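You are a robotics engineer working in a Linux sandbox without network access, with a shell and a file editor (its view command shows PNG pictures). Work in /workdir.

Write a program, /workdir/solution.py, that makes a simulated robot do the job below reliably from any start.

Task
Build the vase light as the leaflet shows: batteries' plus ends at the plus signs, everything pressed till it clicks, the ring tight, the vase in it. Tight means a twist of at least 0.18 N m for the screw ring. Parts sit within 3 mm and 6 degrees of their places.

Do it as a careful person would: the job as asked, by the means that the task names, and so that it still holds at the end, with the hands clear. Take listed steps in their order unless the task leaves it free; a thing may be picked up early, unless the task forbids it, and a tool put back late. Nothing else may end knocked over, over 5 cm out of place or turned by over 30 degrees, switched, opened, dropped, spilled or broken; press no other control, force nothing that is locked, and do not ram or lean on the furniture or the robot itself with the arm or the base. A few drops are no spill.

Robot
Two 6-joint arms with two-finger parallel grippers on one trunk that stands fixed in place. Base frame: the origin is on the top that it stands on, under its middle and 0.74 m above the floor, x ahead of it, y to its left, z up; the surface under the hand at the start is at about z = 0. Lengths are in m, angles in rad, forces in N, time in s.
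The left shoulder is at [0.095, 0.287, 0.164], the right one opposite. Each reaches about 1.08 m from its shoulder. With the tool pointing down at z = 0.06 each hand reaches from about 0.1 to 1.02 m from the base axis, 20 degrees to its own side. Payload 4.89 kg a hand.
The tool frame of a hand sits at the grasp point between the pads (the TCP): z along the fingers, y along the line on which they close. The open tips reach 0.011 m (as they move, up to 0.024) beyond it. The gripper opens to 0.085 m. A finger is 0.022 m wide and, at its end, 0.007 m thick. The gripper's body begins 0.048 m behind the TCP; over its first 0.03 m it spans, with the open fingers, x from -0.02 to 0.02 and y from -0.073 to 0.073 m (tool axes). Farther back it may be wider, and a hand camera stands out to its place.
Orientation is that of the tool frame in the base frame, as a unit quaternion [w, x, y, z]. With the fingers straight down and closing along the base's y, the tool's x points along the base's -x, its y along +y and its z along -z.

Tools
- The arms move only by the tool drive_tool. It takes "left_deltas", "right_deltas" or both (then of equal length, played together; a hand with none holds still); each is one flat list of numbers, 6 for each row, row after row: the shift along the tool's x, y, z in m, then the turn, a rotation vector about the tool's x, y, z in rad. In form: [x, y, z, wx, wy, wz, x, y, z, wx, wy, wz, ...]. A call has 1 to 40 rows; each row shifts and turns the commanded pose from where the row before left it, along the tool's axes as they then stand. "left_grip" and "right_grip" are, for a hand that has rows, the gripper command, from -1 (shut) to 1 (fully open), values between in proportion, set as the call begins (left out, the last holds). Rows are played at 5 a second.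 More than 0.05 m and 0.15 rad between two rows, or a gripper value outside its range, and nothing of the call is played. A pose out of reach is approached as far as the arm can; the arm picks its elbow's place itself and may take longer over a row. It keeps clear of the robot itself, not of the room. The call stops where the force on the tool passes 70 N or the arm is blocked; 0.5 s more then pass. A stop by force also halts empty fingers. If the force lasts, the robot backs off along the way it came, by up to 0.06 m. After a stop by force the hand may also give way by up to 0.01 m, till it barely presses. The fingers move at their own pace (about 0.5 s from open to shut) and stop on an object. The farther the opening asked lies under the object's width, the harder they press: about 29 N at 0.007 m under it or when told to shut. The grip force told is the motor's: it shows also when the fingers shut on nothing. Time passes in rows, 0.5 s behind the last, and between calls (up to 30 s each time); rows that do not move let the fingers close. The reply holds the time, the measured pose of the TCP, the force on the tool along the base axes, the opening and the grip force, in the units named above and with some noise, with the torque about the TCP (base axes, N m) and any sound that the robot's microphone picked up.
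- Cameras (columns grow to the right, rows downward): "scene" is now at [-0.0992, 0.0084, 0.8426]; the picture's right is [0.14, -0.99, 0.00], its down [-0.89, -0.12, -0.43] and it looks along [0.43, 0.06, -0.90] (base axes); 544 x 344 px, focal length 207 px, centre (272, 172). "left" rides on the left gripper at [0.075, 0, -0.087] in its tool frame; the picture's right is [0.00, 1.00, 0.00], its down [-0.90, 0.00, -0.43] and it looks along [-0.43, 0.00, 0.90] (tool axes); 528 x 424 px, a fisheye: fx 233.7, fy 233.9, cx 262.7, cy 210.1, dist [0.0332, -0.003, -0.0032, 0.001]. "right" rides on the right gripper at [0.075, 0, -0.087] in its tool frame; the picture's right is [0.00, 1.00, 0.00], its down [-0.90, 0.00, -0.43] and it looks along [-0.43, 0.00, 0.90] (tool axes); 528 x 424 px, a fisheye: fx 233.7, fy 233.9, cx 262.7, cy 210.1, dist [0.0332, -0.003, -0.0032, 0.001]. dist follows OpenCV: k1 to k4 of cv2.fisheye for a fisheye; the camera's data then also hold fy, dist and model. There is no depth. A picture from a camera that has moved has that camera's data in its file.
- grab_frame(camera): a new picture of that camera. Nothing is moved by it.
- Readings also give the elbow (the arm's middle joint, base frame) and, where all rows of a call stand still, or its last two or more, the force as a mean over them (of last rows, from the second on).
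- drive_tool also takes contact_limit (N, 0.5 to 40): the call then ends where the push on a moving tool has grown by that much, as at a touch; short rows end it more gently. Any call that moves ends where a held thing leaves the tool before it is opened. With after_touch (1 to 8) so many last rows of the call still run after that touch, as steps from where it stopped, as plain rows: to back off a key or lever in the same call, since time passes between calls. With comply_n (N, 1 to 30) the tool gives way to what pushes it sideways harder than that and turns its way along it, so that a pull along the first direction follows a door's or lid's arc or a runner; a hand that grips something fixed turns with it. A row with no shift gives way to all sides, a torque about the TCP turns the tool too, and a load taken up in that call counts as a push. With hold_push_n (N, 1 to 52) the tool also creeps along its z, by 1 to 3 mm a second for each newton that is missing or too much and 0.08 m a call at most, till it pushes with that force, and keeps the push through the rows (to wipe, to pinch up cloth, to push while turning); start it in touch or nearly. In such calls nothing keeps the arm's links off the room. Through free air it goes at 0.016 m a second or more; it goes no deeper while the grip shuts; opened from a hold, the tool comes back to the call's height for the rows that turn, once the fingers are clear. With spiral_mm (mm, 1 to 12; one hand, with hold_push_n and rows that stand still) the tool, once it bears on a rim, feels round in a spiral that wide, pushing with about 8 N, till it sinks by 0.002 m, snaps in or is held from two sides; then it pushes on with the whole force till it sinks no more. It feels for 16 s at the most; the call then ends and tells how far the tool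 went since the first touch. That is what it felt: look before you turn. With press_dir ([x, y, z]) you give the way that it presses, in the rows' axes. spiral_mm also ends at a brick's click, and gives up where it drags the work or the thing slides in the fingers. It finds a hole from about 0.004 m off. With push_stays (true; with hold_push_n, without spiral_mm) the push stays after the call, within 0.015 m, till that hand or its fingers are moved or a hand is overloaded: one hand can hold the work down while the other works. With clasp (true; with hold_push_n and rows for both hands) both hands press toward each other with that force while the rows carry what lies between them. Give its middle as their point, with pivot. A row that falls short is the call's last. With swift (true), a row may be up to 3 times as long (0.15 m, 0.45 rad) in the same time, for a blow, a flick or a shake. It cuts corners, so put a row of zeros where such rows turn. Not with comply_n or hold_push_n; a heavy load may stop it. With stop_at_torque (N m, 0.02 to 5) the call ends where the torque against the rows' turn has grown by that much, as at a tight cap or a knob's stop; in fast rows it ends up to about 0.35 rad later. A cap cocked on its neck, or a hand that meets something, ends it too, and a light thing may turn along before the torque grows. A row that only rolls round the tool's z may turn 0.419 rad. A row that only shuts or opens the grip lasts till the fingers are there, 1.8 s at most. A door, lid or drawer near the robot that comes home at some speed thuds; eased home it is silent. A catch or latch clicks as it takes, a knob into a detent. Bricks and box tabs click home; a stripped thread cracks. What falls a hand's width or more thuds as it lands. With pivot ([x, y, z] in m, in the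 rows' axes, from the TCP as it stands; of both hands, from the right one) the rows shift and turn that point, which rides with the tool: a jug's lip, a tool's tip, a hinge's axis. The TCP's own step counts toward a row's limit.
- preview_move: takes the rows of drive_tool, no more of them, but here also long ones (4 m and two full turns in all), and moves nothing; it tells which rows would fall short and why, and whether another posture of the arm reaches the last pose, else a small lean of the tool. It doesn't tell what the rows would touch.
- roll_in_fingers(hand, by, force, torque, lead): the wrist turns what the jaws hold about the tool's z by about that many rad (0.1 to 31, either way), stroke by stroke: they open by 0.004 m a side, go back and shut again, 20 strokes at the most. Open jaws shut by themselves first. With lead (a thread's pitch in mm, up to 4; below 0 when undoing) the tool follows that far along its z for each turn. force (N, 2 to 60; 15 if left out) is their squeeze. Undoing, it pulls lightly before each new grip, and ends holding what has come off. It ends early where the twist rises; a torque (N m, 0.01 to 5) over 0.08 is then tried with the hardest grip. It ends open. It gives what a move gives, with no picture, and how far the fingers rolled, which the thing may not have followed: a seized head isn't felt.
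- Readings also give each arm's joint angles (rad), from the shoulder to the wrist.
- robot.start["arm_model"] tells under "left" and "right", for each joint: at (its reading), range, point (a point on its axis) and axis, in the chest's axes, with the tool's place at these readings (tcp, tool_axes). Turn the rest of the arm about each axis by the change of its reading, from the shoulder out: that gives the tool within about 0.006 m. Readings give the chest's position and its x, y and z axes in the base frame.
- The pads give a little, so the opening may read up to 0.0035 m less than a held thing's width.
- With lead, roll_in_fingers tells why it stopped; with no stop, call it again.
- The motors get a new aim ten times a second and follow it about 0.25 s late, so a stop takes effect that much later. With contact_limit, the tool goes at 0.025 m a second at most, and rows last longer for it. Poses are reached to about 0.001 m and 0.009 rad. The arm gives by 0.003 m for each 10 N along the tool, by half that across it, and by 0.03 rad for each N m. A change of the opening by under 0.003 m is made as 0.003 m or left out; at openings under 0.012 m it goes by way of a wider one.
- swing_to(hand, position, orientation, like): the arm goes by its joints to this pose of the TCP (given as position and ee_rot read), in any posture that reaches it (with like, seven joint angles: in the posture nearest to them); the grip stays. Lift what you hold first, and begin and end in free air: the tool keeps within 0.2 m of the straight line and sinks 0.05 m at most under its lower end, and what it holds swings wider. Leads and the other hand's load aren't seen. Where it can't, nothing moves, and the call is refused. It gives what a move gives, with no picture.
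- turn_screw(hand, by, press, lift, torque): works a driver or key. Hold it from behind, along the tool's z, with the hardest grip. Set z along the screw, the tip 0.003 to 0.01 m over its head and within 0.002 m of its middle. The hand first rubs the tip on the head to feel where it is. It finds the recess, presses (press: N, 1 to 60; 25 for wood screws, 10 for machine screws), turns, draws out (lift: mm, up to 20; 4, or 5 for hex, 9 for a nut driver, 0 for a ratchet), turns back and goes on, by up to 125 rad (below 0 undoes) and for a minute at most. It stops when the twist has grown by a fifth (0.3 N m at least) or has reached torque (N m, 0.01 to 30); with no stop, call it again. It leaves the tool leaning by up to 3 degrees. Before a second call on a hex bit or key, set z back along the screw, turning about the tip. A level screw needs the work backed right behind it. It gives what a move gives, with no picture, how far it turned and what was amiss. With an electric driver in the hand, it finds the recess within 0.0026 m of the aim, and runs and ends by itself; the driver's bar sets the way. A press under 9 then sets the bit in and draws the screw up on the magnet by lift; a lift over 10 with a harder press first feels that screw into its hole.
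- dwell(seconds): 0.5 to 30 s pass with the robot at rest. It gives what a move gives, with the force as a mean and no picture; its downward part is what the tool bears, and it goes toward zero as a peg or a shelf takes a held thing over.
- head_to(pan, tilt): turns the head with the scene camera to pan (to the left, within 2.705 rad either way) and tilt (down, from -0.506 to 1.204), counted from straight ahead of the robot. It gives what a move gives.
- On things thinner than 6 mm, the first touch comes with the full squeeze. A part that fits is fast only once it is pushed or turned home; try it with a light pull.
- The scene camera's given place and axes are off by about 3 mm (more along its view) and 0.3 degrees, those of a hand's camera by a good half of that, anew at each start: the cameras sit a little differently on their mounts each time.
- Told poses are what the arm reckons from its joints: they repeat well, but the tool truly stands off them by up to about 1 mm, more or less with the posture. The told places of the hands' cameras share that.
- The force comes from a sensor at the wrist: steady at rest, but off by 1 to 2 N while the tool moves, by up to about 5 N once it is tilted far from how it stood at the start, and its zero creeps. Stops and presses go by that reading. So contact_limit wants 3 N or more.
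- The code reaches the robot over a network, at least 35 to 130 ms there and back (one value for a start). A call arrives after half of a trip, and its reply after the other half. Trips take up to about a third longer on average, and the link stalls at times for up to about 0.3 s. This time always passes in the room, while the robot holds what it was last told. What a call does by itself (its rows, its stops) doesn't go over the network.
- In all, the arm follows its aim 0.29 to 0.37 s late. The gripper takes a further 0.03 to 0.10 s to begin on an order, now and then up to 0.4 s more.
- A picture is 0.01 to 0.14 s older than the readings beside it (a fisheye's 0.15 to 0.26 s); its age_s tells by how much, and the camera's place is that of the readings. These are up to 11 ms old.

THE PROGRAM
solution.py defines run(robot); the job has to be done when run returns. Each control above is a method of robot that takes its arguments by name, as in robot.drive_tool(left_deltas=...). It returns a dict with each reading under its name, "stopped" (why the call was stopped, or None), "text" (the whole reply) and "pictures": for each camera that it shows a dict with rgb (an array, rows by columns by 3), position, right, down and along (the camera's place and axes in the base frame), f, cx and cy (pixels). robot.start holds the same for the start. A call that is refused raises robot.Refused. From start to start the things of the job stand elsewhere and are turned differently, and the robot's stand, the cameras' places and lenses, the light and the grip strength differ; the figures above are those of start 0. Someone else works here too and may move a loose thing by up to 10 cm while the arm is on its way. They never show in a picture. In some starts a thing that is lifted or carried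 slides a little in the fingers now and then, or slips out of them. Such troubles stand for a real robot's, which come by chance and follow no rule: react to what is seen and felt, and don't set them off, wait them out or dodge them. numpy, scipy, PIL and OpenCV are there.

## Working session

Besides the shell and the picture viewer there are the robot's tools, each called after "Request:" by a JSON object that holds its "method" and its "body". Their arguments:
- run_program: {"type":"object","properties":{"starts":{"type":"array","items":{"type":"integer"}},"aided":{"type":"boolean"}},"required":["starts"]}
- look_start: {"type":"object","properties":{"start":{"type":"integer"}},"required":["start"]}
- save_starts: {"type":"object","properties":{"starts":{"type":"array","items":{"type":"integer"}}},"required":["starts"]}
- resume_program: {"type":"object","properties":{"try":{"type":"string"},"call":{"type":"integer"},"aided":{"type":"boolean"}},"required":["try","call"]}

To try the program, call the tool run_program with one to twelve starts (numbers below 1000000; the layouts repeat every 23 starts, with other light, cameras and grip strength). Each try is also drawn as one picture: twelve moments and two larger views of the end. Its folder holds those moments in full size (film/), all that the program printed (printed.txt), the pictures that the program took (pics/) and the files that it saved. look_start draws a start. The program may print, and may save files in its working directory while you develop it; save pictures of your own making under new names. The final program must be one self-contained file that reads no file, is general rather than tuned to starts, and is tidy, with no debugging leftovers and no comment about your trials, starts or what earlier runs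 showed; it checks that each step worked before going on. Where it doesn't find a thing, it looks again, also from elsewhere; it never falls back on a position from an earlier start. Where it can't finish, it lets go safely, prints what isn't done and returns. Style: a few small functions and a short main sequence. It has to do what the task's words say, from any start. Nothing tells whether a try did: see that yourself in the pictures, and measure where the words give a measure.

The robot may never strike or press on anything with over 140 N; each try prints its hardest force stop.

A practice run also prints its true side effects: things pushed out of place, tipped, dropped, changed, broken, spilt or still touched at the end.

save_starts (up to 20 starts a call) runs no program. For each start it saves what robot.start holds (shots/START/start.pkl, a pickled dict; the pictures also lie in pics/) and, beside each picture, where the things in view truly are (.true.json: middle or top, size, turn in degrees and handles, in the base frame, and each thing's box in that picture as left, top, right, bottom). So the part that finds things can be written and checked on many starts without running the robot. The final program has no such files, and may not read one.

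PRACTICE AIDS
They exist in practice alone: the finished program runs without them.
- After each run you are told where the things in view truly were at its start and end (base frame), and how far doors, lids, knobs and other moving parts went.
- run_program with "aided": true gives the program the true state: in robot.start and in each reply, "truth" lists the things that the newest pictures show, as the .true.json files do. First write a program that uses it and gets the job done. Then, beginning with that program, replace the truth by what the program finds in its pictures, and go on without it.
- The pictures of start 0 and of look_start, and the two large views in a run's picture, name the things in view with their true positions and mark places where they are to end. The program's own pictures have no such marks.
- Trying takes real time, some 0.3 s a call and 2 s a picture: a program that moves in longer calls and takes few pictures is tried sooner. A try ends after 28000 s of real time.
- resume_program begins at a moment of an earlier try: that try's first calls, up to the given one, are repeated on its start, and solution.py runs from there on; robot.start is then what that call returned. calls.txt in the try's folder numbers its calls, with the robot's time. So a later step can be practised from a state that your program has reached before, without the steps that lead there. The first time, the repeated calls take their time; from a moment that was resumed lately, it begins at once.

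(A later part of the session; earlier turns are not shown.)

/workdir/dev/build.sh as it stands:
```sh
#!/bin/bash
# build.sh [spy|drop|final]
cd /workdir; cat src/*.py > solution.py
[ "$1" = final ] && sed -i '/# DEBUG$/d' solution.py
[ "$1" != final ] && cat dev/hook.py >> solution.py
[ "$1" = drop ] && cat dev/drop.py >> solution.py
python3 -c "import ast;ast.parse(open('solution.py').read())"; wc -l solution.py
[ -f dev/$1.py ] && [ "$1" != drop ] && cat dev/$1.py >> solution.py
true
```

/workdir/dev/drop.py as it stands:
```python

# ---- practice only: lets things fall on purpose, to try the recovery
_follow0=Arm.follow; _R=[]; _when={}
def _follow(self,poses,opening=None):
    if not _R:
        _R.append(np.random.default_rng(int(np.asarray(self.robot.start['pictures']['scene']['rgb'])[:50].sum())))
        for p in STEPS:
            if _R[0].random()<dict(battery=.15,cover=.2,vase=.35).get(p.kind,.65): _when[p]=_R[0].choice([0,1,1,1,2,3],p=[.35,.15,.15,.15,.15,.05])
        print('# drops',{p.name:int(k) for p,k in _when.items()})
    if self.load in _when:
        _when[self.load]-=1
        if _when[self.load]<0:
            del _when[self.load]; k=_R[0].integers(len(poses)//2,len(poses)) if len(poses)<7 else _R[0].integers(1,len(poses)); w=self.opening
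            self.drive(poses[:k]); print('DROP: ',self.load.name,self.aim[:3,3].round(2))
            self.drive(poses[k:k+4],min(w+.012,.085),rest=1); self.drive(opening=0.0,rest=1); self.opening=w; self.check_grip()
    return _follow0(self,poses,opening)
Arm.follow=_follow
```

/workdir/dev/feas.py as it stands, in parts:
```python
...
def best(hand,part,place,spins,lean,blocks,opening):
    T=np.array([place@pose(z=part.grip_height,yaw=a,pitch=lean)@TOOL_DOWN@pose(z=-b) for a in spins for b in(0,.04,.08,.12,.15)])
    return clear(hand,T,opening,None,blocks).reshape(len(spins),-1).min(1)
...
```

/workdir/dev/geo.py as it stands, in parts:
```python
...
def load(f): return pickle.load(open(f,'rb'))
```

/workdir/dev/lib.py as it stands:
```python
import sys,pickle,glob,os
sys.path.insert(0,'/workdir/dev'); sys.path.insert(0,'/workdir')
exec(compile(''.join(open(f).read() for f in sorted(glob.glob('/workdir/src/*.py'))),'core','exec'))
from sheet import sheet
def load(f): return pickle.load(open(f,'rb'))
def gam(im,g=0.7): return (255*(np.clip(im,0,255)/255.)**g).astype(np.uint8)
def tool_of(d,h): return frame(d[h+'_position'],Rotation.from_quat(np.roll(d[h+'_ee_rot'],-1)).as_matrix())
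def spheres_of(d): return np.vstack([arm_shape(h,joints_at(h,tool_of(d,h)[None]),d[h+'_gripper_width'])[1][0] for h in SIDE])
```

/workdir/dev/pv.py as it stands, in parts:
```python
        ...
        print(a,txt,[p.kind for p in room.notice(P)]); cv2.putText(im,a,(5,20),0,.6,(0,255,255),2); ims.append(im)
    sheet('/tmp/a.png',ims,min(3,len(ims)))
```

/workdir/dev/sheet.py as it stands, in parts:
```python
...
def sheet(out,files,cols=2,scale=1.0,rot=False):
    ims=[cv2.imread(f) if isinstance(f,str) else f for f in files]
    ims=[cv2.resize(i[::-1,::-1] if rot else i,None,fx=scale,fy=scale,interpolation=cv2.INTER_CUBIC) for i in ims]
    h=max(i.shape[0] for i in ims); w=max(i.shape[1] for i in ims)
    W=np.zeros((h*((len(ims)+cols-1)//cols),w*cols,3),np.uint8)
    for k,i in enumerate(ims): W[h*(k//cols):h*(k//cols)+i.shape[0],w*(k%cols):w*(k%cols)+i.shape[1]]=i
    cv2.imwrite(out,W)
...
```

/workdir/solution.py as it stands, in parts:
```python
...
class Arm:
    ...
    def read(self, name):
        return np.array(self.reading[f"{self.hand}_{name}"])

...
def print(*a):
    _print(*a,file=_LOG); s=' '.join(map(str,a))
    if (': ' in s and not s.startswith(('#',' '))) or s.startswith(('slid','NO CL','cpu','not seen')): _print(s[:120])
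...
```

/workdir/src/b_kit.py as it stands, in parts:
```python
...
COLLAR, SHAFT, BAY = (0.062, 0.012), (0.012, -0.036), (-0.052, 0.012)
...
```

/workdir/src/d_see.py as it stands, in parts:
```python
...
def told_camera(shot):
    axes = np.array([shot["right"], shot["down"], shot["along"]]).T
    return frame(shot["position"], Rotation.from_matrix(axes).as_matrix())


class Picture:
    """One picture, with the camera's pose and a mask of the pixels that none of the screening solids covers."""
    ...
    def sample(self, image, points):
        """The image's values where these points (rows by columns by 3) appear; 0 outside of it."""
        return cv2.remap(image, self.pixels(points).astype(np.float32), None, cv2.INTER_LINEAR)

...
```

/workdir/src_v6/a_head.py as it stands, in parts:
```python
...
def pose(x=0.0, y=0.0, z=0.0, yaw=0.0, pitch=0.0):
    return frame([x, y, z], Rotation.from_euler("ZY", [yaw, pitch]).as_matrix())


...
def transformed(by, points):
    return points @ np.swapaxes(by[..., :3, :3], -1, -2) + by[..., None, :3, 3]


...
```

Request:
{"method": "run_program", "body": {"starts": [323,327,334,336,337,338], "aided": true}}

```text
start 323: the program ran to its end; ended at 558 s after 307 calls; force stops 0; side effects: none; picture: runs/064_start323/film.png
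truly, at the start (base frame, m): walnut plinth middle [0.231, -0.169, 0.021], turned -40.0 degrees; diffuser cap middle [0.407, -0.24, 0.008], turned -170.0 degrees; orange bud vase middle [0.47, -0.402, 0.058], turned -171.0 degrees; battery middle [0.047, 0.104, 0.015], turned -54.0 degrees; battery middle [0.073, 0.069, 0.015], turned -54.0 degrees; battery cover middle [0.044, -0.232, 0.01], turned -5.0 degrees; lamp puck middle [0.379, -0.161, 0.012], turned -82.0 degrees; screw ring middle [0.277, -0.471, 0.016], turned -165.0 degrees; dimmer knob middle [0.189, 0.034, 0.009], turned 0.0 degrees; corner post middle [0.601, -0.552, 0.054], turned -45.0 degrees; dome nut middle [0.543, -0.603, 0.009], turned -45.0 degrees; corner post middle [0.636, -0.587, 0.054], turned -45.0 degrees; leaflet middle [0.505, 0.012, 0.133], turned -37.0 degrees; dome nut middle [0.582, -0.641, 0.009], turned -45.0 degrees; corner post middle [0.672, -0.622, 0.054], turned -45.0 degrees; dome nut middle [0.621, -0.68, 0.009], turned -45.0 degrees
truly, at the end (base frame, m): walnut plinth middle [0.231, -0.168, 0.021], turned -41.0 degrees; diffuser cap middle [0.286, -0.2, 0.049], turned 179.0 degrees; orange bud vase middle [0.285, -0.2, 0.118], turned -152.0 degrees; battery cover middle [0.199, -0.125, 0.037], turned -41.0 degrees; screw ring middle [0.285, -0.2, 0.052], turned -36.0 degrees; dimmer knob middle [0.216, -0.203, 0.039], turned 18.0 degrees; leaflet middle [0.505, 0.012, 0.133], turned -37.0 degrees
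DROP:  screw ring [ 0.3  -0.47  0.14]
screw ring: the screw ring is not in the fingers
form: ring 0->0 0.74 yaw 0 z0 true 0 off 0
form: ring 0->0 0.74 yaw -0 z0 true 0 off 1
DROP:  dimmer knob [ 0.21 -0.07  0.21]
dimmer knob: the dimmer knob is not in the fingers
dimmer knob: the dimmer knob has fallen over
form: knob 1->2 0.79 yaw -0 z0 true 180 off 0
form: knob 2->2 0.85 yaw -0 z0 true 180 off 1
dimmer knob: the right arm finds no free way
form: knob 2->2 0.72 yaw -0 z0 true 180 off 0
form: knob 1->1 0.82 yaw -3 z-0 true 90 off 1
form: knob 0->0 0.93 yaw 0 z-0 true 0 off 0
cpu 23.4

start 327: the program ran to its end; ended at 656 s after 377 calls; force stops 0; side effects: none; picture: runs/064_start327/film.png
truly, at the start (base frame, m): walnut plinth middle [0.325, 0.311, 0.021], turned -51.0 degrees; diffuser cap middle [0.316, 0.124, 0.008], turned 101.0 degrees; orange bud vase middle [0.207, -0.108, 0.058], turned 54.0 degrees; battery middle [0.429, 0.559, 0.015], turned -110.0 degrees; battery middle [0.414, 0.517, 0.015], turned -110.0 degrees; battery cover middle [0.242, 0.606, 0.01], turned -4.0 degrees; lamp puck middle [0.114, 0.215, 0.012], turned 172.0 degrees; screw ring middle [0.128, 0.014, 0.016], turned -178.0 degrees; dimmer knob middle [0.277, 0.493, 0.009], turned -161.0 degrees; cell holder middle [0.422, 0.539, 0.006], turned -110.0 degrees; leaflet middle [0.612, 0.182, 0.133], turned -77.0 degrees; corner post middle [0.285, -0.265, 0.054], turned -90.0 degrees
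truly, at the end (base frame, m): walnut plinth middle [0.326, 0.312, 0.021], turned -52.0 degrees; orange bud vase middle [0.373, 0.27, 0.118], turned 69.0 degrees; battery cover middle [0.303, 0.36, 0.037], turned -52.0 degrees; screw ring middle [0.373, 0.27, 0.052], turned -158.0 degrees; dimmer knob middle [0.305, 0.28, 0.039], turned -171.0 degrees; pink pane middle [0.305, -0.871, 0.053], turned -90.0 degrees; blue pane middle [0.395, -0.871, 0.053], turned -90.0 degrees; leaflet middle [0.612, 0.182, 0.133], turned -77.0 degrees; pane holder middle [0.35, -0.925, 0.015], turned -90.0 degrees; candle cup middle [0.225, -0.85, 0.013], turned -90.0 degrees; cell holder middle [0.422, 0.539, 0.006], turned -110.0 degrees; leaflet middle [0.604, -0.89, 0.133], turned -90.0 degrees; lantern base middle [0.315, -0.71, 0.061], turned -90.0 degrees
DROP:  first battery [0.41 0.52 0.15]
first battery: the first battery is not in the fingers
second battery: the second battery is not in the fingers
DROP:  diffuser cap [0.33 0.2  0.2 ]
diffuser cap: the diffuser cap is not in the fingers
form: cap 0->0 0.96 yaw 0 z0 true 0 off 0
DROP:  screw ring [0.13 0.01 0.1 ]
screw ring: the screw ring is not in the fingers
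form: ring 0->0 0.83 yaw 0 z0 true 0 off 1
DROP:  dimmer knob [0.29 0.5  0.1 ]
dimmer knob: the dimmer knob is not in the fingers
dimmer knob: the dimmer knob has fallen over
form: knob 1->2 0.88 yaw -0 z0 true 180 off 1
form: knob 2->2 0.83 yaw -0 z0 true 180 off 1
form: knob 1->1 0.89 yaw -1 z-0 true 90 off 1
form: knob 0->0 0.90 yaw -0 z-0 true 0 off 1
DROP:  vase [ 0.21 -0.11  0.18]
vase: the vase is not in the fingers
cpu 28.7

start 334: the program ran to its end; ended at 587 s after 338 calls; force stops 0; side effects: none; picture: runs/064_start334/film.png
truly, at the start (base frame, m): walnut plinth middle [0.23, -0.274, 0.021], turned -4.0 degrees; diffuser cap middle [0.287, -0.483, 0.008], turned 149.0 degrees; orange bud vase middle [0.411, -0.393, 0.058], turned 126.0 degrees; battery middle [0.069, 0.192, 0.015], turned -37.0 degrees; battery middle [0.104, 0.165, 0.015], turned -37.0 degrees; battery cover middle [0.163, -0.047, 0.01], turned -120.0 degrees; lamp puck middle [0.452, -0.241, 0.012], turned 20.0 degrees; screw ring middle [0.441, -0.484, 0.016], turned 127.0 degrees; leaflet middle [0.538, -0.012, 0.133], turned -38.0 degrees; dome nut middle [0.543, -0.603, 0.009], turned -45.0 degrees; dome nut middle [0.582, -0.641, 0.009], turned -45.0 degrees
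truly, at the end (base frame, m): walnut plinth middle [0.23, -0.262, 0.021], turned -15.0 degrees; diffuser cap middle [0.294, -0.267, 0.05], turned -146.0 degrees; orange bud vase middle [0.294, -0.267, 0.118], turned -144.0 degrees; battery cover middle [0.183, -0.237, 0.037], turned 165.0 degrees; screw ring middle [0.293, -0.267, 0.052], turned -167.0 degrees; dimmer knob middle [0.233, -0.3, 0.039], turned 120.0 degrees; leaflet middle [0.538, -0.012, 0.133], turned -38.0 degrees; cell holder middle [0.085, 0.179, 0.006], turned -37.0 degrees
DROP:  battery cover [ 0.16 -0.05  0.11]
battery cover: the battery cover is not in the fingers
form: cover ->0 0.95 tilt 0 z0 true 0 off 1
DROP:  diffuser cap [ 0.35 -0.52  0.2 ]
diffuser cap: the diffuser cap is not in the fingers
form: cap 0->0 0.93 yaw 0 z0 true 0 off 1
DROP:  dimmer knob [ 0.08 -0.17  0.1 ]
dimmer knob: the dimmer knob is not in the fingers
dimmer knob: the dimmer knob has fallen over
form: knob 2->2 0.88 yaw 0 z0 true 180 off 1
form: knob 1->1 0.87 yaw 0 z-0 true 90 off 0
form: knob 0->0 0.92 yaw 0 z0 true 0 off 0
cpu 22.0

start 336: the program ran to its end; ended at 557 s after 294 calls; force stops 0; side effects: none; picture: runs/064_start336/film.png
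truly, at the start (base frame, m): walnut plinth middle [0.347, 0.206, 0.021], turned -135.0 degrees; diffuser cap middle [0.203, 0.133, 0.008], turned -125.0 degrees; orange bud vase middle [0.071, 0.115, 0.058], turned 80.0 degrees; battery middle [0.668, 0.399, 0.015], turned -100.0 degrees; battery middle [0.66, 0.356, 0.015], turned -100.0 degrees; battery cover middle [0.257, 0.394, 0.01], turned 81.0 degrees; lamp puck middle [0.122, 0.02, 0.012], turned -137.0 degrees; screw ring middle [0.186, 0.31, 0.016], turned 128.0 degrees; dimmer knob middle [0.53, 0.596, 0.009], turned -16.0 degrees; leaflet middle [0.483, 0.002, 0.133], turned -140.0 degrees; cell holder middle [0.664, 0.379, 0.006], turned -100.0 degrees
truly, at the end (base frame, m): walnut plinth middle [0.346, 0.205, 0.021], turned -135.0 degrees; diffuser cap middle [0.31, 0.154, 0.049], turned -155.0 degrees; orange bud vase middle [0.31, 0.153, 0.118], turned 113.0 degrees; battery cover middle [0.392, 0.233, 0.037], turned 45.0 degrees; screw ring middle [0.311, 0.153, 0.052], turned -35.0 degrees; dimmer knob middle [0.312, 0.223, 0.039], turned -105.0 degrees; leaflet middle [0.483, 0.002, 0.133], turned -140.0 degrees
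DROP:  screw ring [0.26 0.17 0.21]
screw ring: the screw ring is not in the fingers
form: ring 0->2 0.53 yaw 0 z0 true 180 off 1
screw ring: the screw ring has fallen over
form: ring 2->2 0.51 yaw 0 z0 true 180 off 1
form: ring 1->1 0.89 yaw 0 z-0 true 90 off 1
form: ring 0->0 0.86 yaw 0 z0 true 0 off 1
DROP:  dimmer knob [0.53 0.51 0.19]
dimmer knob: the dimmer knob is not in the fingers
dimmer knob: the dimmer knob has fallen over
form: knob 1->0 0.93 yaw -0 z0 true 0 off 1
form: knob 0->0 0.93 yaw -0 z0 true 0 off 1
cpu 37.7

start 337: the program ran to its end; ended at 422 s after 235 calls; force stops 0; side effects: none; picture: runs/064_start337/film.png
truly, at the start (base frame, m): walnut plinth middle [0.342, 0.338, 0.021], turned 148.0 degrees; diffuser cap middle [0.056, 0.103, 0.008], turned -130.0 degrees; orange bud vase middle [0.338, 0.107, 0.058], turned -160.0 degrees; battery middle [0.493, 0.432, 0.015], turned -96.0 degrees; battery middle [0.488, 0.388, 0.015], turned -96.0 degrees; battery cover middle [0.584, 0.51, 0.01], turned 57.0 degrees; lamp puck middle [0.252, 0.046, 0.012], turned 179.0 degrees; screw ring middle [0.171, 0.299, 0.016], turned 102.0 degrees; dimmer knob middle [0.437, 0.691, 0.009], turned 164.0 degrees; leaflet middle [0.482, 0.012, 0.133], turned -139.0 degrees; cell holder middle [0.491, 0.411, 0.006], turned -96.0 degrees
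truly, at the end (base frame, m): walnut plinth middle [0.342, 0.338, 0.021], turned 148.0 degrees; orange bud vase middle [0.283, 0.361, 0.118], turned -161.0 degrees; battery cover middle [0.38, 0.301, 0.037], turned 148.0 degrees; screw ring middle [0.283, 0.36, 0.052], turned -179.0 degrees; dimmer knob middle [0.351, 0.375, 0.039], turned 163.0 degrees; cell holder middle [0.491, 0.411, 0.006], turned -96.0 degrees; corner post middle [-0.057, -0.106, 0.054], turned -135.0 degrees; leaflet middle [0.482, 0.012, 0.133], turned -139.0 degrees; corner post middle [-0.092, -0.141, 0.054], turned -135.0 degrees
DROP:  battery cover [0.58 0.51 0.11]
battery cover: the battery cover is not in the fingers
form: cover ->0 0.93 tilt 0 z-0 true 0 off 1
DROP:  screw ring [0.19 0.31 0.19]
screw ring: the screw ring is not in the fingers
form: ring 0->0 0.80 yaw 0 z0 true 0 off 1
cpu 17.7

start 338: the program ran to its end; ended at 769 s after 429 calls; force stops 0; side effects: none; picture: runs/064_start338/film.png
truly, at the start (base frame, m): walnut plinth middle [0.306, 0.203, 0.021], turned -179.0 degrees; diffuser cap middle [0.311, 0.421, 0.008], turned -87.0 degrees; orange bud vase middle [0.158, 0.015, 0.058], turned 137.0 degrees; battery middle [0.597, 0.551, 0.015], turned -119.0 degrees; battery middle [0.576, 0.513, 0.015], turned -119.0 degrees; battery cover middle [0.503, 0.624, 0.01], turned 74.0 degrees; lamp puck middle [0.114, 0.124, 0.012], turned -139.0 degrees; screw ring middle [-0.015, 0.247, 0.016], turned 74.0 degrees; dimmer knob middle [0.436, 0.281, 0.009], turned -169.0 degrees; leaflet middle [0.516, 0.007, 0.133], turned -127.0 degrees; cell holder middle [0.587, 0.533, 0.006], turned -119.0 degrees
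truly, at the end (base frame, m): walnut plinth middle [0.306, 0.203, 0.021], turned -179.0 degrees; diffuser cap middle [0.244, 0.19, 0.05], turned -99.0 degrees; orange bud vase middle [0.244, 0.189, 0.118], turned 158.0 degrees; battery cover middle [0.358, 0.191, 0.037], turned 1.0 degrees; lamp puck middle [0.244, 0.19, 0.043], turned -40.0 degrees; screw ring middle [0.244, 0.19, 0.052], turned -168.0 degrees; dimmer knob middle [0.293, 0.239, 0.039], turned 132.0 degrees; leaflet middle [0.516, 0.007, 0.133], turned -127.0 degrees
second battery: it is not home
second battery fingertips:  -0.0 True
DROP:  lamp puck [0.11 0.12 0.15]
lamp puck: the lamp puck is not in the fingers
lamp puck: the lamp puck has fallen over
form: puck 1->1 0.86 yaw 1 z0 true 90 off 2
form: puck 1->1 0.79 yaw 1 z0 true 90 off 1
form: puck 0->0 0.84 yaw 0 z0 true 0 off 1
diffuser cap: the diffuser cap is not in the fingers
diffuser cap: the diffuser cap has fallen over
form: cap 2->2 0.78 yaw 0 z0 true 180 off 1
form: cap 1->1 0.93 yaw -178 z-0 true 90 off 0
form: cap 1->1 0.88 yaw 1 z-0 true 90 off 0
form: cap 0->2 0.75 yaw -0 z-0 true 180 off 0
diffuser cap: the diffuser cap has fallen over
form: cap 2->2 0.79 yaw -0 z-0 true 180 off 1
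form: cap 1->1 0.89 yaw 1 z-0 true 90 off 1
form: cap 0->0 0.96 yaw 0 z-0 true 0 off 1
DROP:  screw ring [-0.    0.25  0.18]
screw ring: the screw ring is not in the fingers
screw ring: the screw ring has fallen over
form: ring 2->0 0.82 yaw 0 z0 true 0 off 1
form: ring 0->0 0.79 yaw 0 z0 true 0 off 1
screw ring: the screw ring is not in the fingers
screw ring: the screw ring has fallen over
form: ring 2->0 0.85 yaw 0 z0 true 0 off 0
form: ring 0->0 0.75 yaw 0 z0 true 0 off 1
cpu 34.0
```

```bash
cd /workdir; rm -rf src_v7; cp -r src src_v7; bash dev/build.sh final; cp solution.py /tmp/final_v7.py; grep -n "DEBUG\|truth\|open(\|pickle" solution.py; awk 'length>120' solution.py | wc -l; python3 - <<'E'
import ast,re
s=open('/workdir/solution.py').read(); t=ast.parse(s)
names=[n.name for n in ast.walk(t) if isinstance(n,(ast.FunctionDef,ast.ClassDef))]+[x.id for n in t.body if isinstance(n,ast.Assign) for tg in n.targets for x in ast.walk(tg) if isinstance(x,ast.Name)]
print([n for n in set(names) if len(re.findall(r'\b'+n+r'\b',s))<2])
E
```

```text
1688 solution.py
0
['run']
```

Request:
{"method": "run_program", "body": {"starts": [360,361,362,363,364,365,366,367,368,369,370,371]}}

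```text
start 360: the program ran to its end; ended at 448 s after 227 calls; force stops 0; side effects: none; picture: runs/065_start360/film.png
truly, at the start (base frame, m): walnut plinth middle [0.342, 0.339, 0.021], turned 148.0 degrees; diffuser cap middle [0.056, 0.103, 0.008], turned -130.0 degrees; orange bud vase middle [0.338, 0.107, 0.058], turned -160.0 degrees; battery middle [0.493, 0.432, 0.015], turned -96.0 degrees; battery middle [0.488, 0.388, 0.015], turned -96.0 degrees; battery cover middle [0.584, 0.51, 0.01], turned 57.0 degrees; lamp puck middle [0.252, 0.046, 0.012], turned 179.0 degrees; screw ring middle [0.171, 0.299, 0.016], turned 102.0 degrees; dimmer knob middle [0.436, 0.691, 0.009], turned 164.0 degrees; leaflet middle [0.482, 0.013, 0.133], turned -139.0 degrees; cell holder middle [0.49, 0.411, 0.006], turned -96.0 degrees
truly, at the end (base frame, m): walnut plinth middle [0.342, 0.339, 0.021], turned 148.0 degrees; orange bud vase middle [0.282, 0.362, 0.118], turned -131.0 degrees; battery cover middle [0.38, 0.301, 0.037], turned 148.0 degrees; screw ring middle [0.283, 0.361, 0.052], turned -133.0 degrees; dimmer knob middle [0.351, 0.376, 0.039], turned 132.0 degrees; cell holder middle [0.49, 0.411, 0.006], turned -96.0 degrees; leaflet middle [0.482, 0.013, 0.133], turned -139.0 degrees
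The ring bears a twist of 0.38 N m.
The vase light is built.

start 361: the program ran to its end; ended at 461 s after 260 calls; force stops 0; side effects: none; picture: runs/065_start361/film.png
truly, at the start (base frame, m): walnut plinth middle [0.306, 0.204, 0.021], turned -179.0 degrees; diffuser cap middle [0.311, 0.421, 0.008], turned -87.0 degrees; orange bud vase middle [0.158, 0.015, 0.058], turned 137.0 degrees; battery middle [0.597, 0.551, 0.015], turned -119.0 degrees; battery middle [0.575, 0.513, 0.015], turned -119.0 degrees; battery cover middle [0.503, 0.624, 0.01], turned 74.0 degrees; lamp puck middle [0.114, 0.124, 0.012], turned -139.0 degrees; screw ring middle [-0.015, 0.247, 0.016], turned 74.0 degrees; dimmer knob middle [0.436, 0.281, 0.009], turned -169.0 degrees; leaflet middle [0.516, 0.007, 0.133], turned -127.0 degrees; cell holder middle [0.587, 0.533, 0.006], turned -119.0 degrees
truly, at the end (base frame, m): walnut plinth middle [0.307, 0.202, 0.021], turned -179.0 degrees; diffuser cap middle [0.245, 0.188, 0.049], turned -80.0 degrees; orange bud vase middle [0.245, 0.188, 0.118], turned 136.0 degrees; battery cover middle [0.359, 0.191, 0.037], turned 1.0 degrees; lamp puck middle [0.245, 0.189, 0.041], turned -93.0 degrees; screw ring middle [0.245, 0.189, 0.052], turned -100.0 degrees; dimmer knob middle [0.294, 0.238, 0.039], turned 131.0 degrees; leaflet middle [0.516, 0.007, 0.133], turned -127.0 degrees
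second battery: the second battery is not in the fingers
second battery: the second battery is not in the fingers
The ring bears a twist of 0.47 N m.
vase: the vase is not in the fingers
The vase light is built.

start 362: the program ran to its end; ended at 450 s after 225 calls; force stops 0; side effects: none; picture: runs/065_start362/film.png
truly, at the start (base frame, m): walnut plinth middle [0.3, 0.429, 0.021], turned -95.0 degrees; diffuser cap middle [0.254, 0.23, 0.008], turned -14.0 degrees; orange bud vase middle [0.231, 0.101, 0.058], turned 38.0 degrees; battery middle [0.633, 0.516, 0.015], turned -141.0 degrees; battery middle [0.599, 0.488, 0.015], turned -141.0 degrees; battery cover middle [0.528, 0.612, 0.01], turned -14.0 degrees; lamp puck middle [0.126, 0.043, 0.012], turned 116.0 degrees; screw ring middle [0.152, 0.184, 0.016], turned 21.0 degrees; dimmer knob middle [0.657, 0.64, 0.009], turned -123.0 degrees; leaflet middle [0.521, 0.032, 0.133], turned -117.0 degrees; cell holder middle [0.617, 0.503, 0.006], turned -141.0 degrees
truly, at the end (base frame, m): walnut plinth middle [0.3, 0.428, 0.021], turned -96.0 degrees; orange bud vase middle [0.306, 0.365, 0.118], turned 93.0 degrees; battery cover middle [0.318, 0.478, 0.037], turned 84.0 degrees; screw ring middle [0.306, 0.365, 0.052], turned -108.0 degrees; dimmer knob middle [0.263, 0.419, 0.039], turned -66.0 degrees; corner post middle [-0.057, -0.106, 0.054], turned -135.0 degrees; corner post middle [-0.092, -0.141, 0.054], turned -135.0 degrees; leaflet middle [0.521, 0.032, 0.133], turned -117.0 degrees
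The ring bears a twist of 0.35 N m.
The vase light is built.

start 363: the program ran to its end; ended at 574 s after 308 calls; force stops 0; side effects: none; picture: runs/065_start363/film.png
truly, at the start (base frame, m): walnut plinth middle [0.259, 0.356, 0.021], turned -107.0 degrees; diffuser cap middle [0.351, 0.162, 0.008], turned 97.0 degrees; orange bud vase middle [0.173, 0.017, 0.058], turned 51.0 degrees; battery middle [0.606, 0.541, 0.015], turned -113.0 degrees; battery middle [0.589, 0.501, 0.015], turned -113.0 degrees; battery cover middle [0.522, 0.33, 0.01], turned -157.0 degrees; lamp puck middle [0.176, 0.123, 0.012], turned -70.0 degrees; screw ring middle [0.039, 0.206, 0.016], turned 39.0 degrees; dimmer knob middle [0.624, 0.406, 0.009], turned 28.0 degrees; leaflet middle [0.455, -0.018, 0.133], turned -138.0 degrees; cell holder middle [0.598, 0.522, 0.006], turned -113.0 degrees
truly, at the end (base frame, m): walnut plinth middle [0.259, 0.356, 0.021], turned -108.0 degrees; orange bud vase middle [0.252, 0.293, 0.118], turned 104.0 degrees; battery cover middle [0.287, 0.401, 0.037], turned -108.0 degrees; screw ring middle [0.251, 0.293, 0.052], turned 132.0 degrees; dimmer knob middle [0.221, 0.355, 0.039], turned -156.0 degrees; leaflet middle [0.455, -0.018, 0.133], turned -138.0 degrees
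battery cover: the battery cover is not in the fingers
The ring bears a twist of 0.45 N m.
The vase light is built.

start 364: the program ran to its end; ended at 397 s after 210 calls; force stops 0; side effects: none; picture: runs/065_start364/film.png
truly, at the start (base frame, m): walnut plinth middle [0.208, 0.08, 0.021], turned 113.0 degrees; diffuser cap middle [0.239, -0.114, 0.008], turned 129.0 degrees; orange bud vase middle [0.42, -0.279, 0.058], turned 139.0 degrees; battery middle [0.467, 0.266, 0.015], turned -101.0 degrees; battery middle [0.459, 0.223, 0.015], turned -101.0 degrees; battery cover middle [0.273, 0.355, 0.01], turned 169.0 degrees; lamp puck middle [0.314, -0.152, 0.012], turned -64.0 degrees; screw ring middle [0.273, -0.344, 0.016], turned -76.0 degrees; leaflet middle [0.623, -0.159, 0.133], turned -88.0 degrees; cell holder middle [0.463, 0.246, 0.006], turned -101.0 degrees
truly, at the end (base frame, m): walnut plinth middle [0.206, 0.082, 0.021], turned 112.0 degrees; diffuser cap middle [0.171, 0.135, 0.05], turned 61.0 degrees; orange bud vase middle [0.171, 0.134, 0.118], turned 162.0 degrees; battery cover middle [0.214, 0.029, 0.037], turned 112.0 degrees; screw ring middle [0.171, 0.135, 0.052], turned 104.0 degrees; dimmer knob middle [0.235, 0.107, 0.039], turned 53.0 degrees; cell holder middle [0.463, 0.246, 0.006], turned -101.0 degrees
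The ring bears a twist of 0.37 N m.
The vase light is built.

start 365: the program ran to its end; ended at 447 s after 243 calls; force stops 0; side effects: none; picture: runs/065_start365/film.png
truly, at the start (base frame, m): walnut plinth middle [0.322, 0.316, 0.021], turned -68.0 degrees; diffuser cap middle [0.311, 0.117, 0.008], turned -172.0 degrees; orange bud vase middle [0.244, 0.174, 0.058], turned 128.0 degrees; battery middle [0.595, 0.42, 0.015], turned -145.0 degrees; battery middle [0.559, 0.395, 0.015], turned -145.0 degrees; battery cover middle [0.433, 0.446, 0.01], turned -85.0 degrees; lamp puck middle [0.012, 0.124, 0.012], turned 45.0 degrees; screw ring middle [0.142, 0.289, 0.016], turned -64.0 degrees; dimmer knob middle [0.475, 0.243, 0.009], turned 170.0 degrees; leaflet middle [0.451, 0.004, 0.133], turned -128.0 degrees; cell holder middle [0.578, 0.408, 0.006], turned -145.0 degrees
truly, at the end (base frame, m): walnut plinth middle [0.322, 0.316, 0.021], turned -68.0 degrees; orange bud vase middle [0.356, 0.263, 0.118], turned 105.0 degrees; battery cover middle [0.314, 0.369, 0.037], turned -69.0 degrees; screw ring middle [0.356, 0.263, 0.052], turned -37.0 degrees; dimmer knob middle [0.293, 0.292, 0.039], turned 132.0 degrees; leaflet middle [0.451, 0.004, 0.133], turned -128.0 degrees; corner post middle [-0.057, -0.106, 0.054], turned -135.0 degrees; corner post middle [-0.092, -0.141, 0.054], turned -135.0 degrees; cell holder middle [0.578, 0.408, 0.006], turned -145.0 degrees; corner post middle [-0.127, -0.177, 0.054], turned -135.0 degrees; lantern roof middle [-0.042, -0.269, 0.028], turned -135.0 degrees; post holder middle [-0.11, -0.159, 0.012], turned -135.0 degrees
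second battery: it is not home
The ring bears a twist of 0.39 N m.
The vase light is built.

start 366: the program ran to its end; ended at 613 s after 318 calls; force stops 0; side effects: none; picture: runs/065_start366/film.png
truly, at the start (base frame, m): walnut plinth middle [0.343, 0.579, 0.021], turned 46.0 degrees; diffuser cap middle [0.308, 0.068, 0.008], turned 81.0 degrees; orange bud vase middle [0.273, 0.3, 0.058], turned -77.0 degrees; battery middle [0.237, 0.775, 0.015], turned -87.0 degrees; battery middle [0.239, 0.731, 0.015], turned -87.0 degrees; battery cover middle [0.345, 0.891, 0.01], turned -117.0 degrees; lamp puck middle [0.248, 0.411, 0.012], turned -176.0 degrees; screw ring middle [0.085, 0.281, 0.016], turned 2.0 degrees; dimmer knob middle [0.142, 0.739, 0.009], turned 91.0 degrees; cell holder middle [0.238, 0.754, 0.006], turned -87.0 degrees; corner post middle [0.285, -0.065, 0.054], turned -90.0 degrees; corner post middle [0.285, -0.115, 0.054], turned -90.0 degrees; lantern roof middle [0.41, -0.17, 0.028], turned -90.0 degrees; corner post middle [0.285, -0.165, 0.054], turned -90.0 degrees; post holder middle [0.285, -0.14, 0.012], turned -90.0 degrees; corner post middle [0.285, -0.215, 0.054], turned -90.0 degrees
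truly, at the end (base frame, m): walnut plinth middle [0.339, 0.604, 0.021], turned 53.0 degrees; orange bud vase middle [0.367, 0.661, 0.118], turned -98.0 degrees; battery cover middle [0.299, 0.57, 0.037], turned -127.0 degrees; screw ring middle [0.367, 0.661, 0.052], turned 150.0 degrees; dimmer knob middle [0.375, 0.592, 0.039], turned 24.0 degrees; corner post middle [0.285, -0.065, 0.054], turned -90.0 degrees; corner post middle [0.285, -0.115, 0.054], turned -90.0 degrees; lantern roof middle [0.41, -0.17, 0.028], turned -90.0 degrees; corner post middle [0.285, -0.165, 0.054], turned -90.0 degrees; post holder middle [0.285, -0.14, 0.012], turned -90.0 degrees; corner post middle [0.285, -0.215, 0.054], turned -90.0 degrees; dome nut middle [0.208, -0.06, 0.009], turned -90.0 degrees; dome nut middle [0.208, -0.115, 0.009], turned -90.0 degrees; cell holder middle [0.238, 0.754, 0.006], turned -87.0 degrees; dome nut middle [0.208, -0.17, 0.009], turned -90.0 degrees; leaflet middle [0.592, 0.337, 0.133], turned -83.0 degrees
lamp puck: it is not home
The ring bears a twist of 0.40 N m.
The vase light is built.

start 367: the program ran to its end; ended at 398 s after 210 calls; force stops 0; side effects: none; picture: runs/065_start367/film.png
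truly, at the start (base frame, m): walnut plinth middle [0.201, -0.025, 0.021], turned 169.0 degrees; diffuser cap middle [0.334, -0.366, 0.008], turned -78.0 degrees; orange bud vase middle [0.346, -0.201, 0.058], turned 5.0 degrees; battery middle [0.394, 0.236, 0.015], turned -119.0 degrees; battery middle [0.373, 0.198, 0.015], turned -119.0 degrees; battery cover middle [0.176, 0.292, 0.01], turned 130.0 degrees; lamp puck middle [0.096, -0.136, 0.012], turned -100.0 degrees; screw ring middle [0.231, -0.333, 0.016], turned -37.0 degrees; dimmer knob middle [0.3, 0.157, 0.009], turned 65.0 degrees; leaflet middle [0.611, -0.244, 0.133], turned -91.0 degrees; cell holder middle [0.384, 0.218, 0.006], turned -119.0 degrees
truly, at the end (base frame, m): walnut plinth middle [0.201, -0.025, 0.021], turned 168.0 degrees; diffuser cap middle [0.139, -0.023, 0.05], turned 60.0 degrees; orange bud vase middle [0.139, -0.023, 0.118], turned -22.0 degrees; battery cover middle [0.25, -0.047, 0.037], turned 168.0 degrees; screw ring middle [0.138, -0.024, 0.052], turned 122.0 degrees; dimmer knob middle [0.197, 0.013, 0.039], turned -10.0 degrees
The ring bears a twist of 0.39 N m.
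The vase light is built.

start 368: the program ran to its end; ended at 411 s after 230 calls; force stops 0; side effects: none; picture: runs/065_start368/film.png
truly, at the start (base frame, m): walnut plinth middle [0.187, 0.051, 0.021], turned 93.0 degrees; diffuser cap middle [0.28, -0.123, 0.008], turned -128.0 degrees; orange bud vase middle [0.368, -0.207, 0.058], turned -107.0 degrees; battery middle [0.446, 0.343, 0.015], turned -104.0 degrees; battery middle [0.436, 0.301, 0.015], turned -104.0 degrees; battery cover middle [0.319, 0.299, 0.01], turned 30.0 degrees; lamp puck middle [0.416, -0.083, 0.012], turned 98.0 degrees; screw ring middle [0.186, -0.12, 0.016], turned -94.0 degrees; dimmer knob middle [0.123, 0.259, 0.009], turned -167.0 degrees; leaflet middle [0.608, -0.11, 0.133], turned -94.0 degrees; cell holder middle [0.441, 0.323, 0.006], turned -104.0 degrees
truly, at the end (base frame, m): walnut plinth middle [0.185, 0.052, 0.021], turned 93.0 degrees; diffuser cap middle [0.17, 0.114, 0.05], turned -65.0 degrees; orange bud vase middle [0.17, 0.113, 0.118], turned -36.0 degrees; battery cover middle [0.176, 0.0, 0.037], turned 93.0 degrees; screw ring middle [0.17, 0.114, 0.052], turned 111.0 degrees; dimmer knob middle [0.221, 0.066, 0.039], turned 122.0 degrees
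second battery: the second battery is not in the fingers
The ring bears a twist of 0.40 N m.
The vase light is built.

start 369: the program ran to its end; ended at 385 s after 228 calls; force stops 0; side effects: none; picture: runs/065_start369/film.png
truly, at the start (base frame, m): walnut plinth middle [0.231, -0.169, 0.021], turned -40.0 degrees; diffuser cap middle [0.407, -0.24, 0.008], turned -170.0 degrees; orange bud vase middle [0.47, -0.402, 0.058], turned -171.0 degrees; battery middle [0.047, 0.104, 0.015], turned -54.0 degrees; battery middle [0.073, 0.069, 0.015], turned -54.0 degrees; battery cover middle [0.044, -0.232, 0.01], turned -5.0 degrees; lamp puck middle [0.379, -0.161, 0.012], turned -82.0 degrees; screw ring middle [0.277, -0.471, 0.016], turned -165.0 degrees; dimmer knob middle [0.189, 0.034, 0.009], turned 0.0 degrees; leaflet middle [0.505, 0.012, 0.133], turned -37.0 degrees; corner post middle [0.601, -0.552, 0.054], turned -45.0 degrees; corner post middle [0.636, -0.587, 0.054], turned -45.0 degrees; corner post middle [0.672, -0.622, 0.054], turned -45.0 degrees; dome nut middle [0.543, -0.603, 0.009], turned -45.0 degrees; dome nut middle [0.582, -0.641, 0.009], turned -45.0 degrees; corner post middle [0.707, -0.658, 0.054], turned -45.0 degrees
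truly, at the end (base frame, m): walnut plinth middle [0.231, -0.168, 0.021], turned -41.0 degrees; diffuser cap middle [0.285, -0.2, 0.049], turned 180.0 degrees; orange bud vase middle [0.285, -0.2, 0.118], turned -136.0 degrees; battery cover middle [0.199, -0.125, 0.037], turned -41.0 degrees; screw ring middle [0.285, -0.2, 0.052], turned 76.0 degrees; dimmer knob middle [0.216, -0.203, 0.039], turned -101.0 degrees; cell holder middle [0.06, 0.087, 0.006], turned -54.0 degrees; leaflet middle [0.505, 0.012, 0.133], turned -37.0 degrees
The ring bears a twist of 0.51 N m.
The vase light is built.

start 370: the program ran to its end; ended at 520 s after 244 calls; force stops 0; side effects: none; picture: runs/065_start370/film.png
truly, at the start (base frame, m): walnut plinth middle [0.179, -0.071, 0.021], turned -161.0 degrees; diffuser cap middle [0.162, -0.364, 0.008], turned 15.0 degrees; orange bud vase middle [0.355, -0.116, 0.058], turned -180.0 degrees; battery middle [0.214, 0.216, 0.015], turned -82.0 degrees; battery middle [0.22, 0.172, 0.015], turned -82.0 degrees; battery cover middle [0.326, 0.136, 0.01], turned 167.0 degrees; lamp puck middle [0.33, -0.3, 0.012], turned -126.0 degrees; screw ring middle [0.314, -0.369, 0.016], turned -177.0 degrees; leaflet middle [0.559, -0.285, 0.133], turned -78.0 degrees
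truly, at the end (base frame, m): walnut plinth middle [0.18, -0.072, 0.021], turned -161.0 degrees; diffuser cap middle [0.125, -0.103, 0.05], turned -9.0 degrees; orange bud vase middle [0.124, -0.103, 0.118], turned 154.0 degrees; battery cover middle [0.233, -0.067, 0.037], turned -161.0 degrees; screw ring middle [0.125, -0.103, 0.052], turned 101.0 degrees; dimmer knob middle [0.157, -0.042, 0.039], turned -56.0 degrees; cell holder middle [0.217, 0.195, 0.006], turned -82.0 degrees
The ring bears a twist of 0.33 N m.
The vase light is built.

start 371: the program ran to its end; ended at 396 s after 213 calls; force stops 0; side effects: none; picture: runs/065_start371/film.png
truly, at the start (base frame, m): walnut plinth middle [0.5, 0.378, 0.021], turned 144.0 degrees; diffuser cap middle [0.405, 0.142, 0.008], turned 142.0 degrees; orange bud vase middle [0.213, 0.16, 0.058], turned 147.0 degrees; battery middle [0.581, 0.548, 0.015], turned -116.0 degrees; battery middle [0.562, 0.508, 0.015], turned -116.0 degrees; battery cover middle [0.32, 0.469, 0.01], turned 126.0 degrees; lamp puck middle [0.313, 0.256, 0.012], turned 126.0 degrees; screw ring middle [0.116, 0.076, 0.016], turned 75.0 degrees; dimmer knob middle [0.404, 0.559, 0.009], turned -18.0 degrees; leaflet middle [0.484, -0.04, 0.133], turned -146.0 degrees
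truly, at the end (base frame, m): walnut plinth middle [0.499, 0.38, 0.021], turned 144.0 degrees; orange bud vase middle [0.441, 0.406, 0.118], turned 171.0 degrees; battery cover middle [0.534, 0.34, 0.037], turned -36.0 degrees; screw ring middle [0.441, 0.407, 0.052], turned -15.0 degrees; dimmer knob middle [0.51, 0.416, 0.039], turned -114.0 degrees; leaflet middle [0.484, -0.04, 0.133], turned -146.0 degrees; cell holder middle [0.572, 0.529, 0.006], turned -116.0 degrees
The ring bears a twist of 0.44 N m.
The vase light is built.
```

```bash
cd /workdir; ls runs/065_start361 runs/065_start361/film; python3 - <<'E'
import numpy as np
R={360:((.342,.339,148),(.282,.362),(.38,.301,148),(.283,.361),(.351,.376)),
361:((.307,.202,-179),(.245,.188),(.359,.191,1),(.245,.189),(.294,.238)),
362:((.3,.428,-96),(.306,.365),(.318,.478,84),(.306,.365),(.263,.419)),
363:((.259,.356,-108),(.252,.293),(.287,.401,-108),(.251,.293),(.221,.355)),
364:((.206,.082,112),(.171,.134),(.214,.029,112),(.171,.135),(.235,.107)),
365:((.322,.316,-68),(.356,.263),(.314,.369,-69),(.356,.263),(.293,.292)),
366:((.339,.604,53),(.367,.661),(.299,.57,-127),(.367,.661),(.375,.592)),
367:((.201,-.025,168),(.139,-.023),(.25,-.047,168),(.138,-.024),(.197,.013)),
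368:((.185,.052,93),(.17,.113),(.176,0,93),(.17,.114),(.221,.066)),
369:((.231,-.168,-41),(.285,-.2),(.199,-.125,-41),(.285,-.2),(.216,-.203)),
370:((.18,-.072,-161),(.124,-.103),(.233,-.067,-161),(.125,-.103),(.157,-.042)),
371:((.499,.38,144),(.441,.406),(.534,.34,-36),(.441,.407),(.51,.416))}
for k,(p,*r) in R.items():
    e=np.exp(1j*np.radians(p[2])); print(k,[round(abs(complex(q[0]-p[0],q[1]-p[1])/e-s)*1000,1) for q,s in zip(r,(.062+.012j,-.052+.012j,.062+.012j,.012-.036j))],(r[1][2]-p[2]+90)%180-90)
E
for s in 360 361 362 363 364 365 366 367 368 369 370 371; do echo $s $(grep -c -i "snap\|click" runs/065_start$s/calls.txt); done | tr '\n' ';'; head -5 runs/065_start361/calls.txt | cut -c1-200
```

```text
runs/065_start361:
calls.txt
film
film.png
pics
printed.txt
solution.py

runs/065_start361/film:
00_0s.png
01_22s.png
02_46s.png
03_73s.png
04_98s.png
05_126s.png
06_154s.png
07_196s.png
08_247s.png
09_316s.png
10_391s.png
11_461s.png
360 [np.float64(1.1), np.float64(0.4), np.float64(0.7), np.float64(0.1)] 0
361 [np.float64(0.9), np.float64(0.2), np.float64(0.2), np.float64(0.4)] 0
362 [np.float64(0.6), np.float64(0.8), np.float64(0.6), np.float64(0.8)] 0
363 [np.float64(0.8), np.float64(0.9), np.float64(0.4), np.float64(0.7)] 0
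364 [np.float64(1.2), np.float64(0.5), np.float64(0.6), np.float64(0.4)] 0
365 [np.float64(0.4), np.float64(0.5), np.float64(0.4), np.float64(0.6)] -1
366 [np.float64(0.4), np.float64(0.9), np.float64(0.4), np.float64(0.1)] 0
367 [np.float64(1.4), np.float64(0.8), np.float64(0.2), np.float64(0.4)] 0
368 [np.float64(0.4), np.float64(0.6), np.float64(0.7), np.float64(0.7)] 0
369 [np.float64(0.8), np.float64(0.7), np.float64(0.8), np.float64(0.4)] 0
370 [np.float64(1.4), np.float64(0.6), np.float64(0.6), np.float64(0.1)] 0
371 [np.float64(1.1), np.float64(0.3), np.float64(0.8), np.float64(0.5)] 0
360 0;361 0;362 0;363 0;364 0;365 0;366 0;367 0;368 0;369 0;370 0;371 0;1 1.8 s drive_tool
2 3.6 s drive_tool
3 3.7 s grab_frame
4 6.0 s drive_tool
5 6.1 s grab_frame
```

View /workdir/runs/065_start361/film.png

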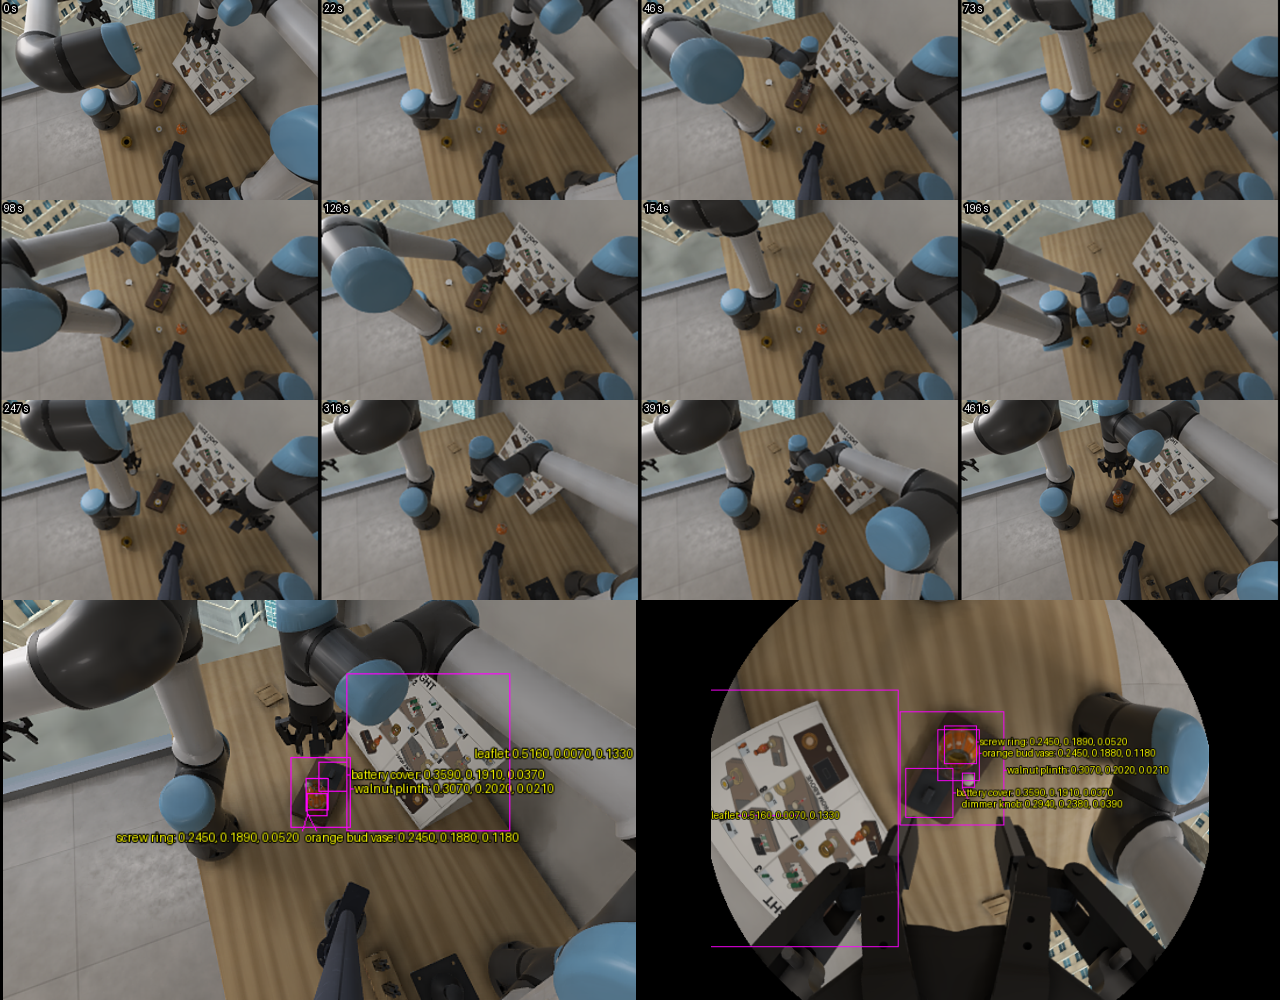

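```bash
cd /workdir/dev; ls ../runs/065_start361/pics | head -4; cat > t5.py <<'E'
from pv import *
import json
PL={360:(.342,.339,148),361:(.307,.202,-179),362:(.3,.428,-96),363:(.259,.356,-108),364:(.206,.082,112),365:(.322,.316,-68),366:(.339,.604,53),367:(.201,-.025,168),368:(.185,.052,93),369:(.231,-.168,-41),370:(.18,-.072,-161),371:(.499,.38,144)}
ims=[]
for s,(x,y,a) in PL.items():
    pl=pose(x,y,0,np.radians(a)); best=None
    g=np.insert(np.dstack(np.mgrid[.05:-.05:-.0004,-.06:.06:.0004])[...,::-1]+BAY,2,.022,axis=2); pts=transformed(pl,g.reshape(-1,3)).reshape(g.shape)
    for f in sorted(glob.glob(f'/workdir/runs/065_start{s}/pics/*t.png')):
        shot=json.load(open(f[:-4]+'.json')); shot['rgb']=cv2.imread(f)[:,:,::-1].copy()
        P=Picture(shot,told_camera(shot)); im=P.sample(shot['rgb'],pts); v=im[60:190,60:240].astype(float)+4
        green=((v[...,1]/v[...,0]>1.35)&(v[...,1]>v[...,2])).mean()
        if green>.17 and (best is None or green>.8*best[0]): best=(green,im,f)
    im=gam(best[1])[:,:,::-1].copy() if best else np.zeros(g.shape,np.uint8)
    cv2.putText(im,f'{s} '+(best[2].split('/')[-1][:3] if best else ''),(4,18),0,.6,(0,255,255),2); ims.append(im)
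sheet('/tmp/a.png',ims,4)
E
python3 t5.py
```

```text
000_left.json
000_left.png
000_right.json
000_right.png
```

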